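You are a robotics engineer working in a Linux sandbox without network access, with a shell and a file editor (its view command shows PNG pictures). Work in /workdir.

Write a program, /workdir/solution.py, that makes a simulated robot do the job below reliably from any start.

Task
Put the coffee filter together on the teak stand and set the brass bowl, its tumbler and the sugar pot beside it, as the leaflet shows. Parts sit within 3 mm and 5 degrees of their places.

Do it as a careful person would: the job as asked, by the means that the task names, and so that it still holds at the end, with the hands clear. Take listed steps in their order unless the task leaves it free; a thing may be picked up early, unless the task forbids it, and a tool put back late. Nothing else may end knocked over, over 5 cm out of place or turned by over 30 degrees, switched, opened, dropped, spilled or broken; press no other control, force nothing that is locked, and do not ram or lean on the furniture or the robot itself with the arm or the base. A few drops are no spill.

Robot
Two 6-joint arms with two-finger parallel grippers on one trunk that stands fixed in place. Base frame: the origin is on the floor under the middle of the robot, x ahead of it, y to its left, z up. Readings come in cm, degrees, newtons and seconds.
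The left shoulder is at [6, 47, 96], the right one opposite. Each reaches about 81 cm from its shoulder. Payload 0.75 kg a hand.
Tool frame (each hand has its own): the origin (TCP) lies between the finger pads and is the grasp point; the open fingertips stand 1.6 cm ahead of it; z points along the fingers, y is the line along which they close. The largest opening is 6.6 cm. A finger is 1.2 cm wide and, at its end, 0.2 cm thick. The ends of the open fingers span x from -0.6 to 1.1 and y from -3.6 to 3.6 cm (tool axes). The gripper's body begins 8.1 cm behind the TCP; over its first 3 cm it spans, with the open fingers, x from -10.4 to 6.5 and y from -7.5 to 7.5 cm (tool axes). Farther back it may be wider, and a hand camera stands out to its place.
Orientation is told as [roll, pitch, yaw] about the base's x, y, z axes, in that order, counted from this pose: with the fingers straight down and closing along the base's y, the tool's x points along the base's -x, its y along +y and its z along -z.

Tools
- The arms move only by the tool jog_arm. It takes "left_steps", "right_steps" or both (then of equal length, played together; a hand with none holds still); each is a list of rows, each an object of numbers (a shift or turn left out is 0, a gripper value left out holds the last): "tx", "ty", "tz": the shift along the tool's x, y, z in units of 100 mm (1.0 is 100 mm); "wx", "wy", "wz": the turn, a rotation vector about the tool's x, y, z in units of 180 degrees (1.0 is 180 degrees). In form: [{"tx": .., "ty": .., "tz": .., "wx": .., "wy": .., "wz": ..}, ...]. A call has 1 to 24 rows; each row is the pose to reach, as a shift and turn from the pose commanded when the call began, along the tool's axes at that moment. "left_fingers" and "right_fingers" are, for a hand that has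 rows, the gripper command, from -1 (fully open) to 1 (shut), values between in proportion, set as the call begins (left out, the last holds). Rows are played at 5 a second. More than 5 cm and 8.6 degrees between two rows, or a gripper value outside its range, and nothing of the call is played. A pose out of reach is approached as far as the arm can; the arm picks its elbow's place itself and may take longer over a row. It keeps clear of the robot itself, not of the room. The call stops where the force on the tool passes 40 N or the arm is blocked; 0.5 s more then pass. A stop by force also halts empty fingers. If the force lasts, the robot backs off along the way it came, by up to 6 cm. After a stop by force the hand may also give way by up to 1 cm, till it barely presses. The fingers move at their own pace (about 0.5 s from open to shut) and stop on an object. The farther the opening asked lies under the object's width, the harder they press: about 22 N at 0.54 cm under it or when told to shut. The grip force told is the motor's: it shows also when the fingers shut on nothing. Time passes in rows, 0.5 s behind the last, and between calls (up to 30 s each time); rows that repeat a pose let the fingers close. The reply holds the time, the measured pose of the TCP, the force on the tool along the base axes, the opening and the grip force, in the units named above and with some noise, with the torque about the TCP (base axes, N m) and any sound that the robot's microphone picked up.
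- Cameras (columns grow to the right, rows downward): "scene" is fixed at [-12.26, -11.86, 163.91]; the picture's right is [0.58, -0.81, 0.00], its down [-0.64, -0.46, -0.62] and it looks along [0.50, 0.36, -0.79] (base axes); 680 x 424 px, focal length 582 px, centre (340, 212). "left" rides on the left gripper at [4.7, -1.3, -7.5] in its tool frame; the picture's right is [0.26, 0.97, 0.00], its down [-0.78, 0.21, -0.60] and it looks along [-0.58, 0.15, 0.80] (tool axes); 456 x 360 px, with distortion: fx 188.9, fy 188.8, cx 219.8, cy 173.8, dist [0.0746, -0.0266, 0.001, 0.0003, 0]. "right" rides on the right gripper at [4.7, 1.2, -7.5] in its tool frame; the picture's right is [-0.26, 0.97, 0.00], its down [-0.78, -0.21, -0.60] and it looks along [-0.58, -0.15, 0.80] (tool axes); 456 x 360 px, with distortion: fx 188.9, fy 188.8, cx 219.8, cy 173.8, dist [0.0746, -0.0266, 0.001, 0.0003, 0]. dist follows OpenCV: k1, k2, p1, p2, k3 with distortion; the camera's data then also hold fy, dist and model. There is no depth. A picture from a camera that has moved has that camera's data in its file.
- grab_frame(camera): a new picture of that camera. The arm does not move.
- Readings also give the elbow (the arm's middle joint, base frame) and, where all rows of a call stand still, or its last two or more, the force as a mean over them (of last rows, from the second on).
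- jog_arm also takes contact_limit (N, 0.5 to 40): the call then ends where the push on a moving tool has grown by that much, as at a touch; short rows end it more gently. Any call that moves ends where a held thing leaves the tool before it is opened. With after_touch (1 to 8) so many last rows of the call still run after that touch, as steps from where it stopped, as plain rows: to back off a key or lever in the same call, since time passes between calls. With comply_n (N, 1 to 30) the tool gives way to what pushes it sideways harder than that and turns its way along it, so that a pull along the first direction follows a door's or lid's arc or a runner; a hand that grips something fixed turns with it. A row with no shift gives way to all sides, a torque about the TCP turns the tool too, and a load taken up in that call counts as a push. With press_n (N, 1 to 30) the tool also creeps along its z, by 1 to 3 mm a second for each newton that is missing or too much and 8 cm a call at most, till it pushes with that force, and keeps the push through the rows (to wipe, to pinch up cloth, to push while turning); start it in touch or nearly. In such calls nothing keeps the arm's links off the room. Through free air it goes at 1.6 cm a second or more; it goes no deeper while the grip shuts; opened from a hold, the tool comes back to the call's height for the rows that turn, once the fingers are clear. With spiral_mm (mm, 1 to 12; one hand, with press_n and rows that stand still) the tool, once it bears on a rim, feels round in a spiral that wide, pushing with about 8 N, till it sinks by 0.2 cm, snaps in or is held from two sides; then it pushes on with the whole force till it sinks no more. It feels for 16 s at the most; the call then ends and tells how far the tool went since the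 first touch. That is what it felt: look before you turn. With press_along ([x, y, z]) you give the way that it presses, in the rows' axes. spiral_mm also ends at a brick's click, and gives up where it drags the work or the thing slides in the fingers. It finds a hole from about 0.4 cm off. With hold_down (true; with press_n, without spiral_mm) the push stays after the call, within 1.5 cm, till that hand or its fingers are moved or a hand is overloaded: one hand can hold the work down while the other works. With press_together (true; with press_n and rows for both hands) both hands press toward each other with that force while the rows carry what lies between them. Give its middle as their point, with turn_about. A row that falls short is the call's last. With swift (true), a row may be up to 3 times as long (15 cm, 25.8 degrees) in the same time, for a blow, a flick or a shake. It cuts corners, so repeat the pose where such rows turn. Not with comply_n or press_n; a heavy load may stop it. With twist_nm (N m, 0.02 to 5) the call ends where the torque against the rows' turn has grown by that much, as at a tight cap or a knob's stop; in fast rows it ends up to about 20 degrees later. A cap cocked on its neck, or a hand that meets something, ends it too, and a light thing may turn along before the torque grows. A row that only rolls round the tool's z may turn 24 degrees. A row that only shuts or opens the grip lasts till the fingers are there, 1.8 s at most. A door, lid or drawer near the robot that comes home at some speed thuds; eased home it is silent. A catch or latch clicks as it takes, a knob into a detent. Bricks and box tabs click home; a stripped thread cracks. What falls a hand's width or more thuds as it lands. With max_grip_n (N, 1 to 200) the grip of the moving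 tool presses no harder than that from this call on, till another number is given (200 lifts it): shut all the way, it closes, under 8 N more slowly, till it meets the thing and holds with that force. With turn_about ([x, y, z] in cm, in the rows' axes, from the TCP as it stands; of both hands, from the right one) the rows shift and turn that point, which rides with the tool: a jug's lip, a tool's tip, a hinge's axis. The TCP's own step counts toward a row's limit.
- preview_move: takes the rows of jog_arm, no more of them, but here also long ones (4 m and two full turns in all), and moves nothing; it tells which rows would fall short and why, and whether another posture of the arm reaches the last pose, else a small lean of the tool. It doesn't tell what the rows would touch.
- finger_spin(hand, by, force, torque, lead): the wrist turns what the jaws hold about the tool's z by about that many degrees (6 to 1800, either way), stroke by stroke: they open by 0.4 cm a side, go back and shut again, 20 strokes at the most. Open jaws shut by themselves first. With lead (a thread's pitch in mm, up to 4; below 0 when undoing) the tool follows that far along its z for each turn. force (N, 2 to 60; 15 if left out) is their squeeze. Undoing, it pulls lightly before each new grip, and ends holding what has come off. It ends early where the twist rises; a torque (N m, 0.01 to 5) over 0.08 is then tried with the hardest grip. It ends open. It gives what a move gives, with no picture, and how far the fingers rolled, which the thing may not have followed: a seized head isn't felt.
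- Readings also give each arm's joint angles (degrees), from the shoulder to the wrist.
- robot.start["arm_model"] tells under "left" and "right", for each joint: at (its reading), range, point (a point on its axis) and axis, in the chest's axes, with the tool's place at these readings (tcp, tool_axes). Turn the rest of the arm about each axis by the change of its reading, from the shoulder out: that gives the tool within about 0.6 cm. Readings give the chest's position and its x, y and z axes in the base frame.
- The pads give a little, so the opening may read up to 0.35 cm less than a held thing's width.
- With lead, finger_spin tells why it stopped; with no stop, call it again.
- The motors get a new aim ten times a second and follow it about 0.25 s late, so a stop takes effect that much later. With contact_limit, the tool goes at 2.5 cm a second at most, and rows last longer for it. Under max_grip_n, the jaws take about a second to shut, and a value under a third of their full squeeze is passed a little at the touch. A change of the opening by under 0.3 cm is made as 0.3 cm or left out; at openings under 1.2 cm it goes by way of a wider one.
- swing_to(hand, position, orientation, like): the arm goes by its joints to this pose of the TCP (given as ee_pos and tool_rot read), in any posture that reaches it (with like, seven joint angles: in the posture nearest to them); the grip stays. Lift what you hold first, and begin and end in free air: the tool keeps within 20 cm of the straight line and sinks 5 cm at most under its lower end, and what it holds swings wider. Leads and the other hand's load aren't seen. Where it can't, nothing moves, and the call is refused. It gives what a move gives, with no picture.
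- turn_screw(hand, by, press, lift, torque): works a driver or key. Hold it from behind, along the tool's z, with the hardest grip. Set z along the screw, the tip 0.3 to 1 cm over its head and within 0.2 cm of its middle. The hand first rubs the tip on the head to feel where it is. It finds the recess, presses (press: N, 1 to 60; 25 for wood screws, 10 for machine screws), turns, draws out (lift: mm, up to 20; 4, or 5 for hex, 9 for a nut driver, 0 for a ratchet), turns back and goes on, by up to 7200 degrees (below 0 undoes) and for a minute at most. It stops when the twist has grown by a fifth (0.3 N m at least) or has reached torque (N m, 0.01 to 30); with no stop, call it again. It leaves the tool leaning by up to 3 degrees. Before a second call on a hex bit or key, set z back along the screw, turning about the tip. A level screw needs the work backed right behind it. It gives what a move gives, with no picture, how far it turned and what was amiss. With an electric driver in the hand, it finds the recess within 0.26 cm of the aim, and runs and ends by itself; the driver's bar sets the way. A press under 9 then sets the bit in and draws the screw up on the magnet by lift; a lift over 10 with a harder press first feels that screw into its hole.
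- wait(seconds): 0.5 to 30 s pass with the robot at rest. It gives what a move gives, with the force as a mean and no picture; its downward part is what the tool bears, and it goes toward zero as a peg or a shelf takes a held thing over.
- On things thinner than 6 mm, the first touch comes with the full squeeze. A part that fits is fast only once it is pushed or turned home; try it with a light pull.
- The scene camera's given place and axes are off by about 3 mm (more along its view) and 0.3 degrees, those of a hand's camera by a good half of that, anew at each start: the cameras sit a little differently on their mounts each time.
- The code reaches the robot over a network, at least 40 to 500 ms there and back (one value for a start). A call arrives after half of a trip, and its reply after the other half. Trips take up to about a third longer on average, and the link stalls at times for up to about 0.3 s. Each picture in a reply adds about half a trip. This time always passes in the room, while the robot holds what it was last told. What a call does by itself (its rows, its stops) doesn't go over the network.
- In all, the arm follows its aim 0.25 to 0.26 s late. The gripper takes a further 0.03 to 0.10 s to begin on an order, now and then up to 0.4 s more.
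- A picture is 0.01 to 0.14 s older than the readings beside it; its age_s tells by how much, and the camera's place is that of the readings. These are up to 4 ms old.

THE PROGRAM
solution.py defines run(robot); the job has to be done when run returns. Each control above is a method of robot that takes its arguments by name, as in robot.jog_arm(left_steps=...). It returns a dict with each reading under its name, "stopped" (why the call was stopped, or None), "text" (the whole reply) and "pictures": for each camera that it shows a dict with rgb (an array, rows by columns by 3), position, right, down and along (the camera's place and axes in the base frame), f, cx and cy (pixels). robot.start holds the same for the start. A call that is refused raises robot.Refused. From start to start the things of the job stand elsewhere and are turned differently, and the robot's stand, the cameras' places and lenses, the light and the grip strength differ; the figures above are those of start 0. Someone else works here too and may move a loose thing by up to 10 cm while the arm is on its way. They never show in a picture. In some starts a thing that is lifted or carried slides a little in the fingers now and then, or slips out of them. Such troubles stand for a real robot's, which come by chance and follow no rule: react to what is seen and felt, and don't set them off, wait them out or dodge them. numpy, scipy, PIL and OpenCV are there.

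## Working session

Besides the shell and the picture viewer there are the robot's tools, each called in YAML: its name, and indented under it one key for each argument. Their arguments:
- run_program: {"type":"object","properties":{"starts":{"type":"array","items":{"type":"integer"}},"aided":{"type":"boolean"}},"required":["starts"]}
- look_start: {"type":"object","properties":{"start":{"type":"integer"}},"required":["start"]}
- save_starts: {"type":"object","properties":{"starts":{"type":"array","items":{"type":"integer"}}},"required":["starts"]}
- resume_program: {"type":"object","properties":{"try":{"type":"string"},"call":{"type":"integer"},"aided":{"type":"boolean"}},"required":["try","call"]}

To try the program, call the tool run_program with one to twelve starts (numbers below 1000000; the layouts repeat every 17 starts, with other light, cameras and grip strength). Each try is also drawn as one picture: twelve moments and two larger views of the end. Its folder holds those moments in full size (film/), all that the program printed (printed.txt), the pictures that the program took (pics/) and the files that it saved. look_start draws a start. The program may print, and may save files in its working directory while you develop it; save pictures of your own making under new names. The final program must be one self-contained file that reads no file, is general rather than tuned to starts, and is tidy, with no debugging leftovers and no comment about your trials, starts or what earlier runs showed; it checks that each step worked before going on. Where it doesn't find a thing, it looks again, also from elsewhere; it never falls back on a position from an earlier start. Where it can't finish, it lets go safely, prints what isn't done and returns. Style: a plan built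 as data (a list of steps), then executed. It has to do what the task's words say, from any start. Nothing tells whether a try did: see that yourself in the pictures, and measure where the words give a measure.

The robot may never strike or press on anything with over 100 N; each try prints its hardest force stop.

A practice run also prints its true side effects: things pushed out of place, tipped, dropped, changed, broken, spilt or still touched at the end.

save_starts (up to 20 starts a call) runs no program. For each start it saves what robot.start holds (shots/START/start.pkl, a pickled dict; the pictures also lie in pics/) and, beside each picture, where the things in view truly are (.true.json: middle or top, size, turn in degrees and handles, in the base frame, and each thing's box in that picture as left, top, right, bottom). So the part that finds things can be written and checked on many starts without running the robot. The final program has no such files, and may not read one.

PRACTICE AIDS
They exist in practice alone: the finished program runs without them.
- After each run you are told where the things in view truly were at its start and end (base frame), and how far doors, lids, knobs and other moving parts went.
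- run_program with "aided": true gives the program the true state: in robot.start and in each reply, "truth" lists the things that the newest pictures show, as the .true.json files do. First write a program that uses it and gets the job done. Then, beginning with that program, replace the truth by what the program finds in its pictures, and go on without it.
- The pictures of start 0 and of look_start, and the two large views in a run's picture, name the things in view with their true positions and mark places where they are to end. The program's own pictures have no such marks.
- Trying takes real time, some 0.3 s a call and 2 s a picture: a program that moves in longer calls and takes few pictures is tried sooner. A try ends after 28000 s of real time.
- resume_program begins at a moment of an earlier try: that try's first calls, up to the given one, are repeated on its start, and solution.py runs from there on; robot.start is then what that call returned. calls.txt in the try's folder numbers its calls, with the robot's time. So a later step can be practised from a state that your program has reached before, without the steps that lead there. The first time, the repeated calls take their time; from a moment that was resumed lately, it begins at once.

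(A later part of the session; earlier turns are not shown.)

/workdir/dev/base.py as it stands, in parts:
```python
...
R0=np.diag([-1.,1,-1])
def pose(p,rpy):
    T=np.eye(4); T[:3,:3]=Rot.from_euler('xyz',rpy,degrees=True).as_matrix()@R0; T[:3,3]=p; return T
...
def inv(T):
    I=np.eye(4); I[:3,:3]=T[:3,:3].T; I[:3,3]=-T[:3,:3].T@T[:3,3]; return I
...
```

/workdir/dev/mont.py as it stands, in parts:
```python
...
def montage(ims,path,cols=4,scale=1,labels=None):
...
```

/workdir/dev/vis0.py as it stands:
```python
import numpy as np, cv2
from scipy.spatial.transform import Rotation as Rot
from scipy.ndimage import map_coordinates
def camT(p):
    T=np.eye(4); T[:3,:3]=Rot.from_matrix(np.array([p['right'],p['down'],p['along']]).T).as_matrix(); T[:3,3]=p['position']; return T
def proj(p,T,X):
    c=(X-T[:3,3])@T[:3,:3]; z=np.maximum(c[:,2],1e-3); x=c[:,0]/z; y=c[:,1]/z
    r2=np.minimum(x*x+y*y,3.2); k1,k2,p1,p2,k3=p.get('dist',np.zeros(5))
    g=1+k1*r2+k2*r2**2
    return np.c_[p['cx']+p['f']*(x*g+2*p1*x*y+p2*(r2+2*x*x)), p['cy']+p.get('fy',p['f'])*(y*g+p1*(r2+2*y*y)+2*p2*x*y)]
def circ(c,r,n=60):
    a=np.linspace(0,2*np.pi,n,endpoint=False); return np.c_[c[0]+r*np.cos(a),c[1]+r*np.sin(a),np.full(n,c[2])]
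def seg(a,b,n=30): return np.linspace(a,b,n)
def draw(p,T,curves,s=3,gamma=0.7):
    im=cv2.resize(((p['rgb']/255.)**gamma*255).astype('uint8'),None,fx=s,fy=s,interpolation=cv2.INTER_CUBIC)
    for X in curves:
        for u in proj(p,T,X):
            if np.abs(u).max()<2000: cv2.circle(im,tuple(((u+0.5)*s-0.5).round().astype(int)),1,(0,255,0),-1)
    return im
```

View /tmp/m0.png

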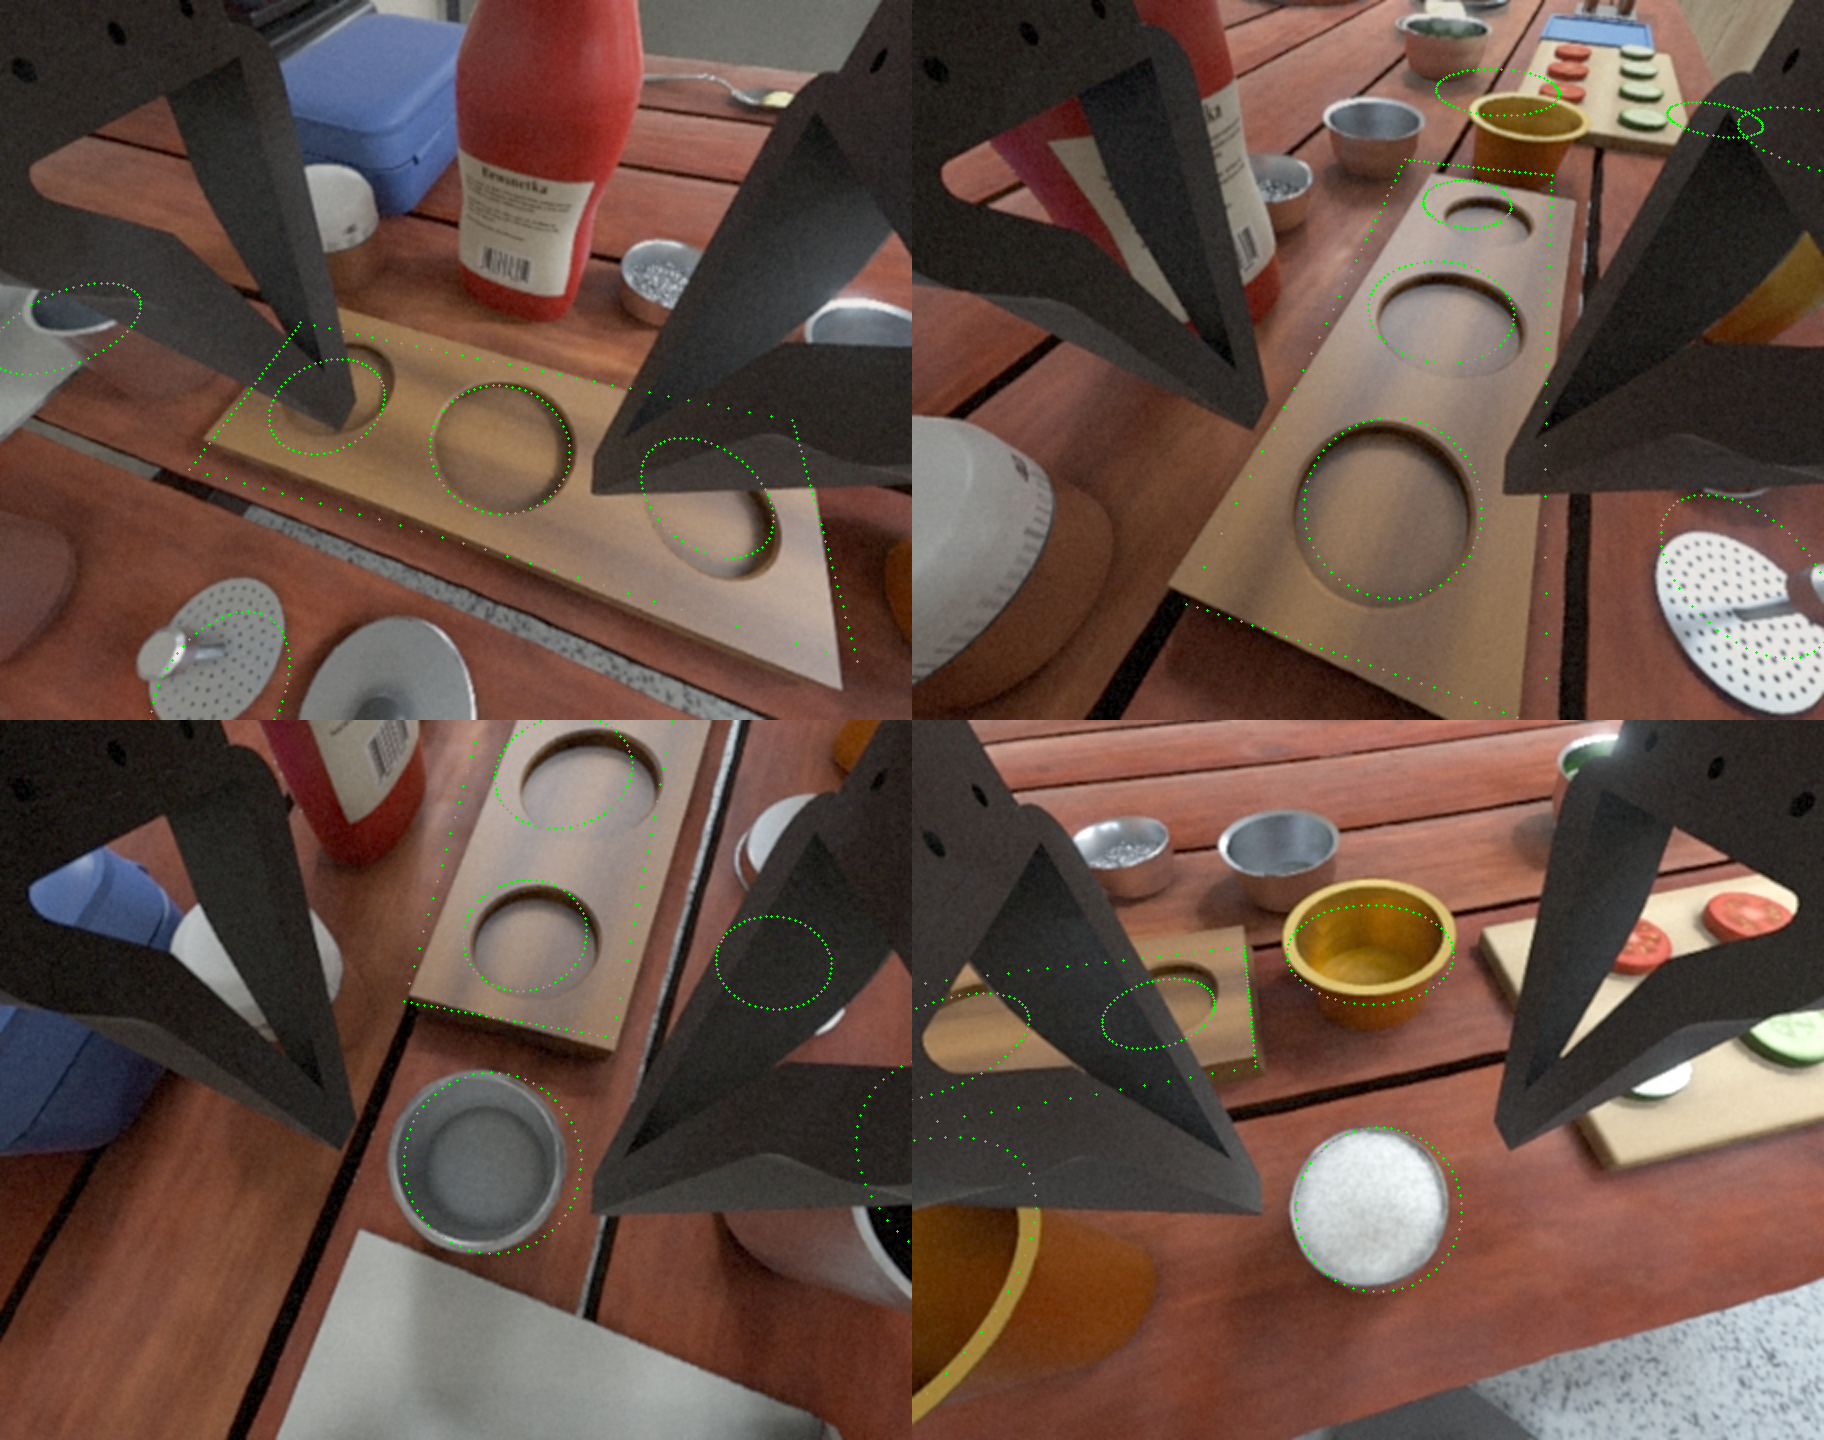

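```bash
cd /workdir; cat >> dev/vis0.py <<'E'
def exp6(d):
    T=np.eye(4); T[:3,:3]=Rot.from_rotvec(d[3:6]).as_matrix(); T[:3,3]=d[:3]; return T
def log6(T): return np.r_[T[:3,3],Rot.from_matrix(T[:3,:3]).as_rotvec()]
def feat(rgb):
    return cv2.GaussianBlur(np.sqrt(rgb.astype('float32')+4),(0,0),0.6)
def profiles(F,uv,n,R,step=0.5):
    s=np.arange(-R-0.75,R+0.76,step); t=np.c_[-n[:,1],n[:,0]]
    acc=0
    for k in (-1.2,0,1.2):
        P=(uv+k*t)[:,None,:]+s[None,:,None]*n[:,None,:]
        acc=acc+cv2.remap(F,P[...,0].astype('float32'),P[...,1].astype('float32'),cv2.INTER_CUBIC,borderMode=cv2.BORDER_REPLICATE)
    g=(acc[:,3:]-acc[:,:-3])/3/1.5
    return s[:-3]+0.75,g
rng=np.random.default_rng(0)
def fit(F,mask,model,x0,sig,R0=30,verbose=False):
    """model(x)->uv,uv2,polarity,valid"""
    x=x0.copy(); cov=np.diag(sig**2); P0=np.linalg.inv(cov)
    def lin(x):
        uv,uv2,pol,ok=model(x); t=uv2-uv; t/=np.linalg.norm(t,axis=1)[:,None]+1e-9; n=np.c_[t[:,1],-t[:,0]]
        h,w=mask.shape; ok=ok&(uv[:,0]>2)&(uv[:,0]<w-3)&(uv[:,1]>2)&(uv[:,1]<h-3)
        ok[ok]=mask[uv[ok,1].round().astype(int),uv[ok,0].round().astype(int)]
        Jm=np.array([((model(x+np.eye(len(x))[k]*1e-4)[0]-uv)*n).sum(1)/1e-4 for k in range(len(x))]).T
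        return uv[ok],n[ok],Jm[ok],pol[ok],ok
    def strength(uv,n,pol,R):
        s,g=profiles(F,uv,n,R); m=np.linalg.norm(g,axis=2)
        m=np.where(pol[:,None]*g[...,1]<0,0,m)
        P=uv[:,None,:]+s[None,:,None]*n[:,None,:]
        m*=cv2.remap(mask.astype('uint8'),P[...,0].astype('float32'),P[...,1].astype('float32'),cv2.INTER_NEAREST)
        return s,m
    for R in ([R0,10] if R0>10 else [R0] if R0>3 else []):
        uv,n,Jm,pol,ok=lin(x); s,m=strength(uv,n,pol,R); m=m/(m+0.5)
        mu=np.zeros(len(x)); C=cov*(R/R0)**2
        from scipy.ndimage import gaussian_filter1d
        for it in range(8):
            spread=np.sqrt(np.median(((Jm@C)*Jm).sum(1)))
            mm=gaussian_filter1d(m,max(0.5,spread*0.5),axis=1)
            Dl=mu+rng.standard_normal((2000,len(x)))@np.linalg.cholesky(C+1e-14*np.eye(len(x))).T
            k=np.clip(((Dl@Jm.T-s[0])*2).round().astype(int),0,len(s)-1)
            sc=mm[np.arange(len(uv))[None],k].sum(1)-0.1*(((x+Dl-x0)@P0)*(x+Dl-x0)).sum(1)
            b=Dl[np.argsort(-sc)[:60]]; mu=b.mean(0); C=np.cov(b.T)*1.3
        x=x+mu
    for R in [2.5,2,1.5,1.5]:
        uv,n,Jm,pol,ok=lin(x); s,m=strength(uv,n,pol,R+0.5)
        k=np.clip((m*np.exp(-0.5*(s/R)**2)).argmax(1),1,len(s)-2); i=np.arange(len(k))
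        for _ in range(2): k=np.clip(k+(m[i,k+1]>m[i,k])-1*(m[i,k-1]>m[i,k]),1,len(s)-2)
        a,b,c=m[i,k-1],m[i,k],m[i,k+1]; pk=(b>=a)&(b>=c)&(b>0.15)
        off=s[k]+0.25*(a-c)/np.minimum(a-2*b+c,-1e-6); off=np.where(pk,off,9); w0=pk*b/(b+0.4)
        d=np.zeros(len(x))
        for _ in range(5):
            r=off-Jm@d; w=w0*np.clip(1-(r/R)**2,0,1)**2/0.5**2
            H=Jm.T@(w[:,None]*Jm)+P0; d=np.linalg.solve(H,Jm.T@(w*off)-P0@(x-x0))
        x=x+d
    r=off-Jm@d
    return x,H,dict(uv=uv,n=n,r=r,w=w,ok=ok,J=Jm)
E
python3 - <<'E'
import sys; sys.path.insert(0,'/workdir/dev')
from base import *; from mont import *; from vis0 import *
D=pickle.load(open('/workdir/runs/004_start0/log.pkl','rb'))
M={}
for side in ['left','right']:
    A=np.array([e['pic']['rgb'] for e in D['log'] if e['kind']=='pic' and e['cam']==side]).max(3)
    m=(np.percentile(A,70,axis=0)<62).astype('uint8')
    m=cv2.morphologyEx(m,cv2.MORPH_OPEN,np.ones((3,3)))
    M[side]=cv2.dilate(m,np.ones((7,7)))==0
pickle.dump(M,open('/workdir/dev/mask0.pkl','wb'))
montage([np.dstack([M[s]*255]*3).astype('uint8') for s in M],'/tmp/m1.png',2)
E
cat > dev/f1.py <<'E'
import sys; sys.path.insert(0,'/workdir/dev')
from base import *; from mont import *; from vis0 import *
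np.set_printoptions(precision=2,suppress=True,linewidth=200)
D=pickle.load(open('/workdir/runs/004_start0/log.pkl','rb'))
M=pickle.load(open('/workdir/dev/mask0.pkl','rb'))
S=np.array([50.5,17.3,77.8])
def curves(g):
    C=[(seg(S+[a,b,0],S+[c,d,0],n),1) for a,b,c,d,n in [(-5,-14,5,-14,25),(5,-14,5,14,60),(5,14,-5,14,25),(-5,14,-5,-14,60)]]
    C+=[(circ(S+[0,g[2*k],0],g[2*k+1]),-1) for k in range(3)]
    C+=[(circ([49.4,37.9,82],g[6]),0),(circ([37.2,35.2,83.2],g[7]),0),(circ([38.7,25.5,76.15],g[8]),1),(circ([36.7,10.1,83.4],g[9]),0),(circ([50.3,-3.6,80],g[10]),0),(circ([36.8,-.6,80.2],g[11]),0)]
    X=np.vstack([c[:-1] for c,p in C]); X2=np.vstack([c[1:] for c,p in C]); pol=np.concatenate([np.full(len(c)-1,p) for c,p in C]); idx=np.concatenate([np.full(len(c)-1,k) for k,(c,p) in enumerate(C)])
    return X,X2,pol,idx
g=np.array([9.5,3.05,0,3.55,-9.5,2.75,2.9,2.9,2.45,3.2,4.4,2.6])
if __name__=='__main__':
  out={};ims=[]
  for i,e in enumerate(D['log']):
    if e['kind']!='pic' or e['cam']=='scene' or i>103: continue
    p=e['pic']; s=e['side']; W=pose(e['r'][s+'_ee_pos'],e['r'][s+'_tool_rot']); Mt=inv(W)@camT(p)
    X,X2,pol,idx=curves(g)
    def model(x):
        T=W@exp6(x)@Mt; c=(X-T[:3,3])@T[:3,:3]
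        return proj(p,T,X),proj(p,T,X2),-pol,c[:,2]>0.5*np.linalg.norm(c,axis=1)
    x0=np.zeros(6) if s=='right' or not out else out[max(out)]
    x,H,inf=fit(feat(p['rgb']),M[s],model,x0,np.array([.5,.5,.5,.04,.04,.05]),25)
    out[i]=x
    print(i,x[:3],np.degrees(x[3:]),'inl',(np.abs(inf['r'])<1).mean().round(2),len(inf['r']),'q',np.array(e['r'][s+'_joint angles'])[J], 'mount',Mt[:3,3])
    ims.append(draw(p,W@exp6(x)@Mt,[X],1)[::-1,::-1])
  pickle.dump(out,open('/workdir/dev/poses4.pkl','wb'))
  montage(ims[:20],'/tmp/m0.png',4)
E
time python3 dev/f1.py
```

```text
3 [ 0.8  -0.23  0.65] [ 2.23 -1.02 -3.66] inl 0.47 463 q [37.4  0.1 97.8 -0.1 82.6 37.3] mount [ 4.72 -1.19 -7.55]
5 [1.39 1.64 0.91] [ 8.26 -4.81 -3.37] inl 0.47 402 q [ 34.8   7.6 101.2  -0.1  70.9  34.8] mount [ 4.72 -1.15 -7.56]
7 [0.07 1.16 0.48] [ 8.4  -3.6  -3.78] inl 0.38 321 q [ 33.9  14.6 106.   -0.1  59.1  33.8] mount [ 4.71 -1.15 -7.54]
9 [ 0.48  0.89 -0.2 ] [ 8.86 -2.65 -2.29] inl 0.38 272 q [ 33.7  18.1 108.2  -0.1  53.4  33.6] mount [ 4.71 -1.15 -7.58]
11 [-0.61  1.27 -2.32] [ 0.21  4.67 -0.86] inl 0.4 357 q [41.1 23.2 97.6 -0.1 59.7 41. ] mount [ 4.71 -1.17 -7.57]
13 [-1.    1.68 -2.77] [ 2.16  7.71 -1.45] inl 0.37 349 q [41.1 26.3 98.1 -0.4 55.1 41.1] mount [ 4.71 -1.18 -7.55]
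15 [-1.11  0.6  -1.84] [-0.1  5.3 -1.7] inl 0.35 446 q [48.9 29.1 79.4 -0.4 71.9 48.8] mount [ 4.71 -1.17 -7.52]
17 [-1.77  0.71 -1.82] [0.06 7.46 0.61] inl 0.39 401 q [48.9 31.3 81.2 -0.5 67.3 48.9] mount [ 4.74 -1.16 -7.57]
19 [-2.31  0.75 -1.11] [5.78 6.79 0.03] inl 0.3 319 q [36.2 34.5 74.1 -0.4 71.9 36.4] mount [ 4.72 -1.13 -7.56]
21 [-1.95 -0.37 -0.21] [ 5.23  1.97 -4.45] inl 0.39 270 q [28.1 27.3 87.5 -0.3 66.2 28.3] mount [ 4.73 -1.16 -7.57]
23 [-2.   -0.24 -1.47] [ 5.71  3.37 -3.47] inl 0.41 332 q [43.1 46.7 52.1 -0.3 81.7 42.9] mount [ 4.73 -1.17 -7.55]
25 [-1.23  1.49 -2.46] [ 5.5   3.28 -3.86] inl 0.38 330 q [ 35.   37.9  65.7  -0.2  77.6 -55.1] mount [ 4.82 -1.28 -7.58]
27 [-0.87  2.61 -1.93] [10.21  1.47 -5.94] inl 0.33 449 q [ 24.8  33.6  77.1  -0.3  70.2 -65. ] mount [ 4.76 -1.23 -7.56]
29 [-0.56  2.11 -1.69] [ 7.66  1.06 -4.8 ] inl 0.31 422 q [ 24.8  36.1  80.6  -0.3  62.8 -65. ] mount [ 4.81 -1.26 -7.55]
31 [-0.11  1.83 -0.79] [ 6.16 -4.16 -3.34] inl 0.36 365 q [ 23.6  31.8  83.6 -23.3  77.  -59.1] mount [ 4.81 -1.24 -7.5 ]
33 [-0.16  1.71 -1.31] [ 5.12 -2.4  -3.64] inl 0.39 319 q [ 22.7  32.   86.5 -24.   72.8 -57.9] mount [ 4.83 -1.25 -7.53]
35 [ 0.94 -0.18 -2.59] [ 2.48  1.85 -4.26] inl 0.39 393 q [ 33.1  16.1 107.  -22.   72.9 -47.5] mount [ 4.77 -1.24 -7.56]
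37 [ 0.64 -0.59 -1.32] [ 1.96  0.11 -6.19] inl 0.52 328 q [ 33.1  16.1 111.  -22.4  68.5 -45.3] mount [ 4.8  -1.24 -7.54]
39 [-0.59 -0.99 -1.7 ] [ 0.77 -0.01 -7.57] inl 0.43 464 q [ 34.5  10.7 105.2  -0.6  65.5 -10.5] mount [ 4.76 -1.2  -7.59]
41 [-0.42 -1.56 -4.15] [ 4.91  6.32 -5.73] inl 0.43 383 q [ 34.5  10.6 105.   -0.3  65.3  34.5] mount [ 4.71 -1.14 -7.57]
57 [-0.73 -1.78 -3.68] [ 4.92  3.83 -4.52] inl 0.4 432 q [32.6 23.5 85.6 -0.2 71.8 32.7] mount [ 4.73 -1.15 -7.55]
72 [-0.25 -0.91 -3.4 ] [ 6.61  1.94 -4.14] inl 0.36 446 q [32.7 23.3 84.8 -0.2 72.  32.8] mount [ 4.72 -1.15 -7.55]
87 [-0.55 -0.9  -3.6 ] [ 7.22  3.05 -4.19] inl 0.35 448 q [32.7 23.3 84.8 -0.2 72.  32.8] mount [ 4.72 -1.15 -7.58]
93 [-0.13 -0.79 -3.48] [ 7.05  1.61 -3.91] inl 0.4 446 q [32.7 23.5 84.7 -0.2 72.1 32.8] mount [ 4.75 -1.16 -7.59]
99 [ 0.35 -0.54 -0.28] [-3.61  3.01 -2.03] inl 0.61 254 q [55.9 49.3 42.7  0.  90.1 55.8] mount [ 4.79  1.26 -7.54]
101 [ 0.03 -0.58 -0.37] [-3.96  3.41 -1.02] inl 0.57 206 q [55.9 50.  52.2  0.  78.7 55.8] mount [ 4.77  1.25 -7.51]
103 [-0.02 -0.61 -0.57] [-4.15  2.91 -2.76] inl 0.5 308 q [57.8 66.4 15.3  0.  99.7 57.7] mount [ 4.8   1.26 -7.66]
real	0m3.507s
user	0m6.626s
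sys	0m0.168s
```

View /tmp/m0.png

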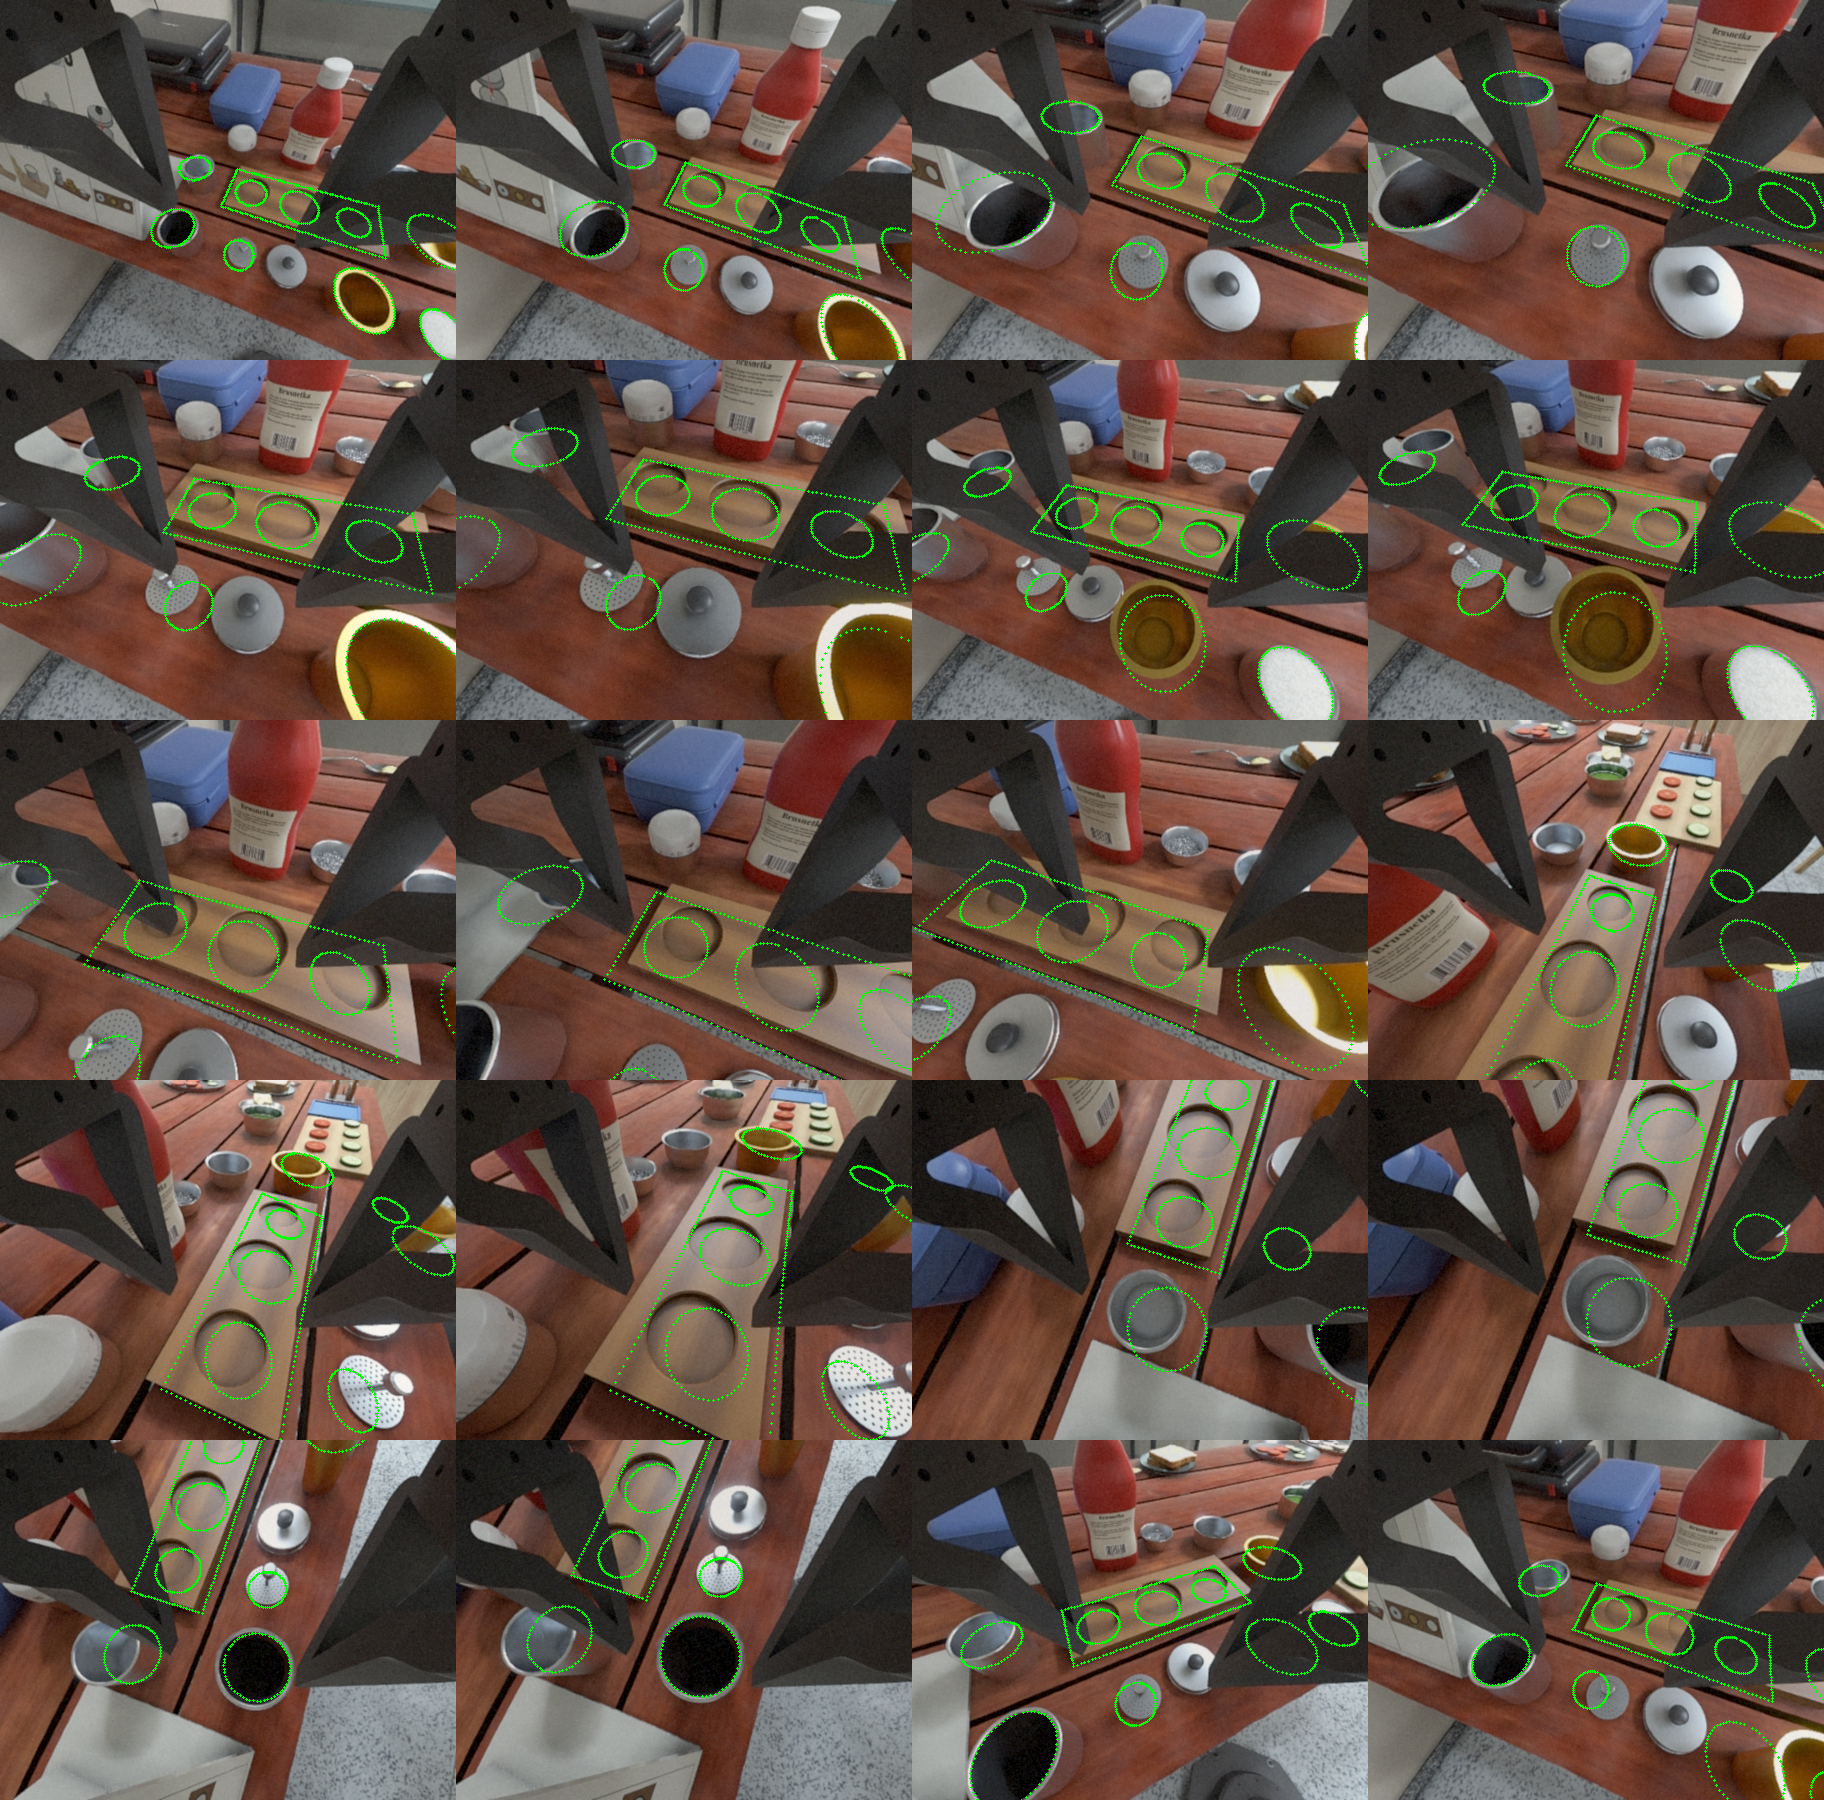

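```bash
cd /workdir; sed -i 's/proj(p,T,X2),-pol,/proj(p,T,X2),pol,/' dev/f1.py; sed -i "s/x0=np.zeros(6) if s=='right' or not out else out\[max(out)\]/x0=np.zeros(6) if s=='right' else np.array([0,0,0,0.01,0,-0.06])/" dev/f1.py; time python3 dev/f1.py | cut -c1-130
```

```text
3 [-0.04 -0.09 -0.15] [ 1.69  2.54 -4.47] inl 0.93 458 q [37.4  0.1 97.8 -0.1 82.6 37.3] mount [ 4.72 -1.19 -7.55]
5 [-0.09 -0.17 -0.2 ] [ 1.29  2.47 -4.98] inl 0.94 371 q [ 34.8   7.6 101.2  -0.1  70.9  34.8] mount [ 4.72 -1.15 -7.56]
7 [-0.16  0.09 -0.17] [ 1.84  2.51 -5.45] inl 0.91 301 q [ 33.9  14.6 106.   -0.1  59.1  33.8] mount [ 4.71 -1.15 -7.54]
9 [-0.19  0.08 -0.09] [ 1.56  2.39 -5.77] inl 0.85 279 q [ 33.7  18.1 108.2  -0.1  53.4  33.6] mount [ 4.71 -1.15 -7.58]
11 [-0.14 -0.03  0.04] [ 0.99  2.02 -5.78] inl 0.82 321 q [41.1 23.2 97.6 -0.1 59.7 41. ] mount [ 4.71 -1.17 -7.57]
13 [-0.21  0.06 -0.05] [ 0.86  2.3  -5.83] inl 0.76 292 q [41.1 26.3 98.1 -0.4 55.1 41.1] mount [ 4.71 -1.18 -7.55]
15 [-0.13  0.13 -0.01] [ 1.08  2.38 -5.11] inl 0.82 427 q [48.9 29.1 79.4 -0.4 71.9 48.8] mount [ 4.71 -1.17 -7.52]
17 [-0.19  0.13 -0.01] [ 1.01  2.41 -5.3 ] inl 0.77 430 q [48.9 31.3 81.2 -0.5 67.3 48.9] mount [ 4.74 -1.16 -7.57]
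19 [-0.08  0.11 -0.04] [ 1.65  1.82 -5.04] inl 0.88 312 q [36.2 34.5 74.1 -0.4 71.9 36.4] mount [ 4.72 -1.13 -7.56]
21 [-0.2  -0.01 -0.13] [ 1.85  2.47 -5.2 ] inl 0.88 262 q [28.1 27.3 87.5 -0.3 66.2 28.3] mount [ 4.73 -1.16 -7.57]
23 [-0.17  0.5  -0.2 ] [ 2.6   2.43 -4.34] inl 0.84 301 q [43.1 46.7 52.1 -0.3 81.7 42.9] mount [ 4.73 -1.17 -7.55]
25 [ 0.07  0.1  -0.04] [ 2.83 -1.88 -4.78] inl 0.91 318 q [ 35.   37.9  65.7  -0.2  77.6 -55.1] mount [ 4.82 -1.28 -7.58]
27 [-0.05 -0.22 -0.06] [ 1.15 -2.12 -5.05] inl 0.87 459 q [ 24.8  33.6  77.1  -0.3  70.2 -65. ] mount [ 4.76 -1.23 -7.56]
29 [ 0.01 -0.12 -0.03] [ 1.23 -2.07 -5.4 ] inl 0.82 428 q [ 24.8  36.1  80.6  -0.3  62.8 -65. ] mount [ 4.81 -1.26 -7.55]
31 [-0.09 -0.42  0.23] [ 2.13 -1.83 -4.93] inl 0.81 307 q [ 23.6  31.8  83.6 -23.3  77.  -59.1] mount [ 4.81 -1.24 -7.5 ]
33 [-0.07 -0.38  0.24] [ 2.43 -1.7  -5.05] inl 0.8 283 q [ 22.7  32.   86.5 -24.   72.8 -57.9] mount [ 4.83 -1.25 -7.53]
35 [-0.03 -0.33  0.23] [ 3.04 -1.5  -4.88] inl 0.88 345 q [ 33.1  16.1 107.  -22.   72.9 -47.5] mount [ 4.77 -1.24 -7.56]
37 [-0.01 -0.33  0.19] [ 3.21 -1.28 -5.06] inl 0.82 306 q [ 33.1  16.1 111.  -22.4  68.5 -45.3] mount [ 4.8  -1.24 -7.54]
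39 [-0.07 -0.   -0.07] [ 2.9   0.45 -5.29] inl 0.94 467 q [ 34.5  10.7 105.2  -0.6  65.5 -10.5] mount [ 4.76 -1.2  -7.59]
41 [-0.09  0.1  -0.21] [ 2.1   2.55 -5.07] inl 0.96 323 q [ 34.5  10.6 105.   -0.3  65.3  34.5] mount [ 4.71 -1.14 -7.57]
57 [-0.2  -0.02 -0.14] [ 1.58  2.53 -5.03] inl 0.92 378 q [32.6 23.5 85.6 -0.2 71.8 32.7] mount [ 4.73 -1.15 -7.55]
72 [-0.19  0.   -0.11] [ 1.59  2.53 -5.02] inl 0.91 388 q [32.7 23.3 84.8 -0.2 72.  32.8] mount [ 4.72 -1.15 -7.55]
87 [-0.19  0.   -0.11] [ 1.6   2.52 -5.02] inl 0.91 388 q [32.7 23.3 84.8 -0.2 72.  32.8] mount [ 4.72 -1.15 -7.58]
93 [-0.2   0.01 -0.1 ] [ 1.58  2.56 -5.02] inl 0.92 383 q [32.7 23.5 84.7 -0.2 72.1 32.8] mount [ 4.75 -1.16 -7.59]
99 [-0.04 -0.51 -0.34] [-3.31  5.14 -2.6 ] inl 0.84 256 q [55.9 49.3 42.7  0.  90.1 55.8] mount [ 4.79  1.26 -7.54]
101 [-0.1  -0.53 -0.38] [-3.36  4.96 -1.38] inl 0.85 204 q [55.9 50.  52.2  0.  78.7 55.8] mount [ 4.77  1.25 -7.51]
103 [-0.25 -0.47 -0.51] [-3.24  4.85 -3.49] inl 0.84 301 q [57.8 66.4 15.3  0.  99.7 57.7] mount [ 4.8   1.26 -7.66]
real	0m3.250s
user	0m5.891s
sys	0m0.223s
```

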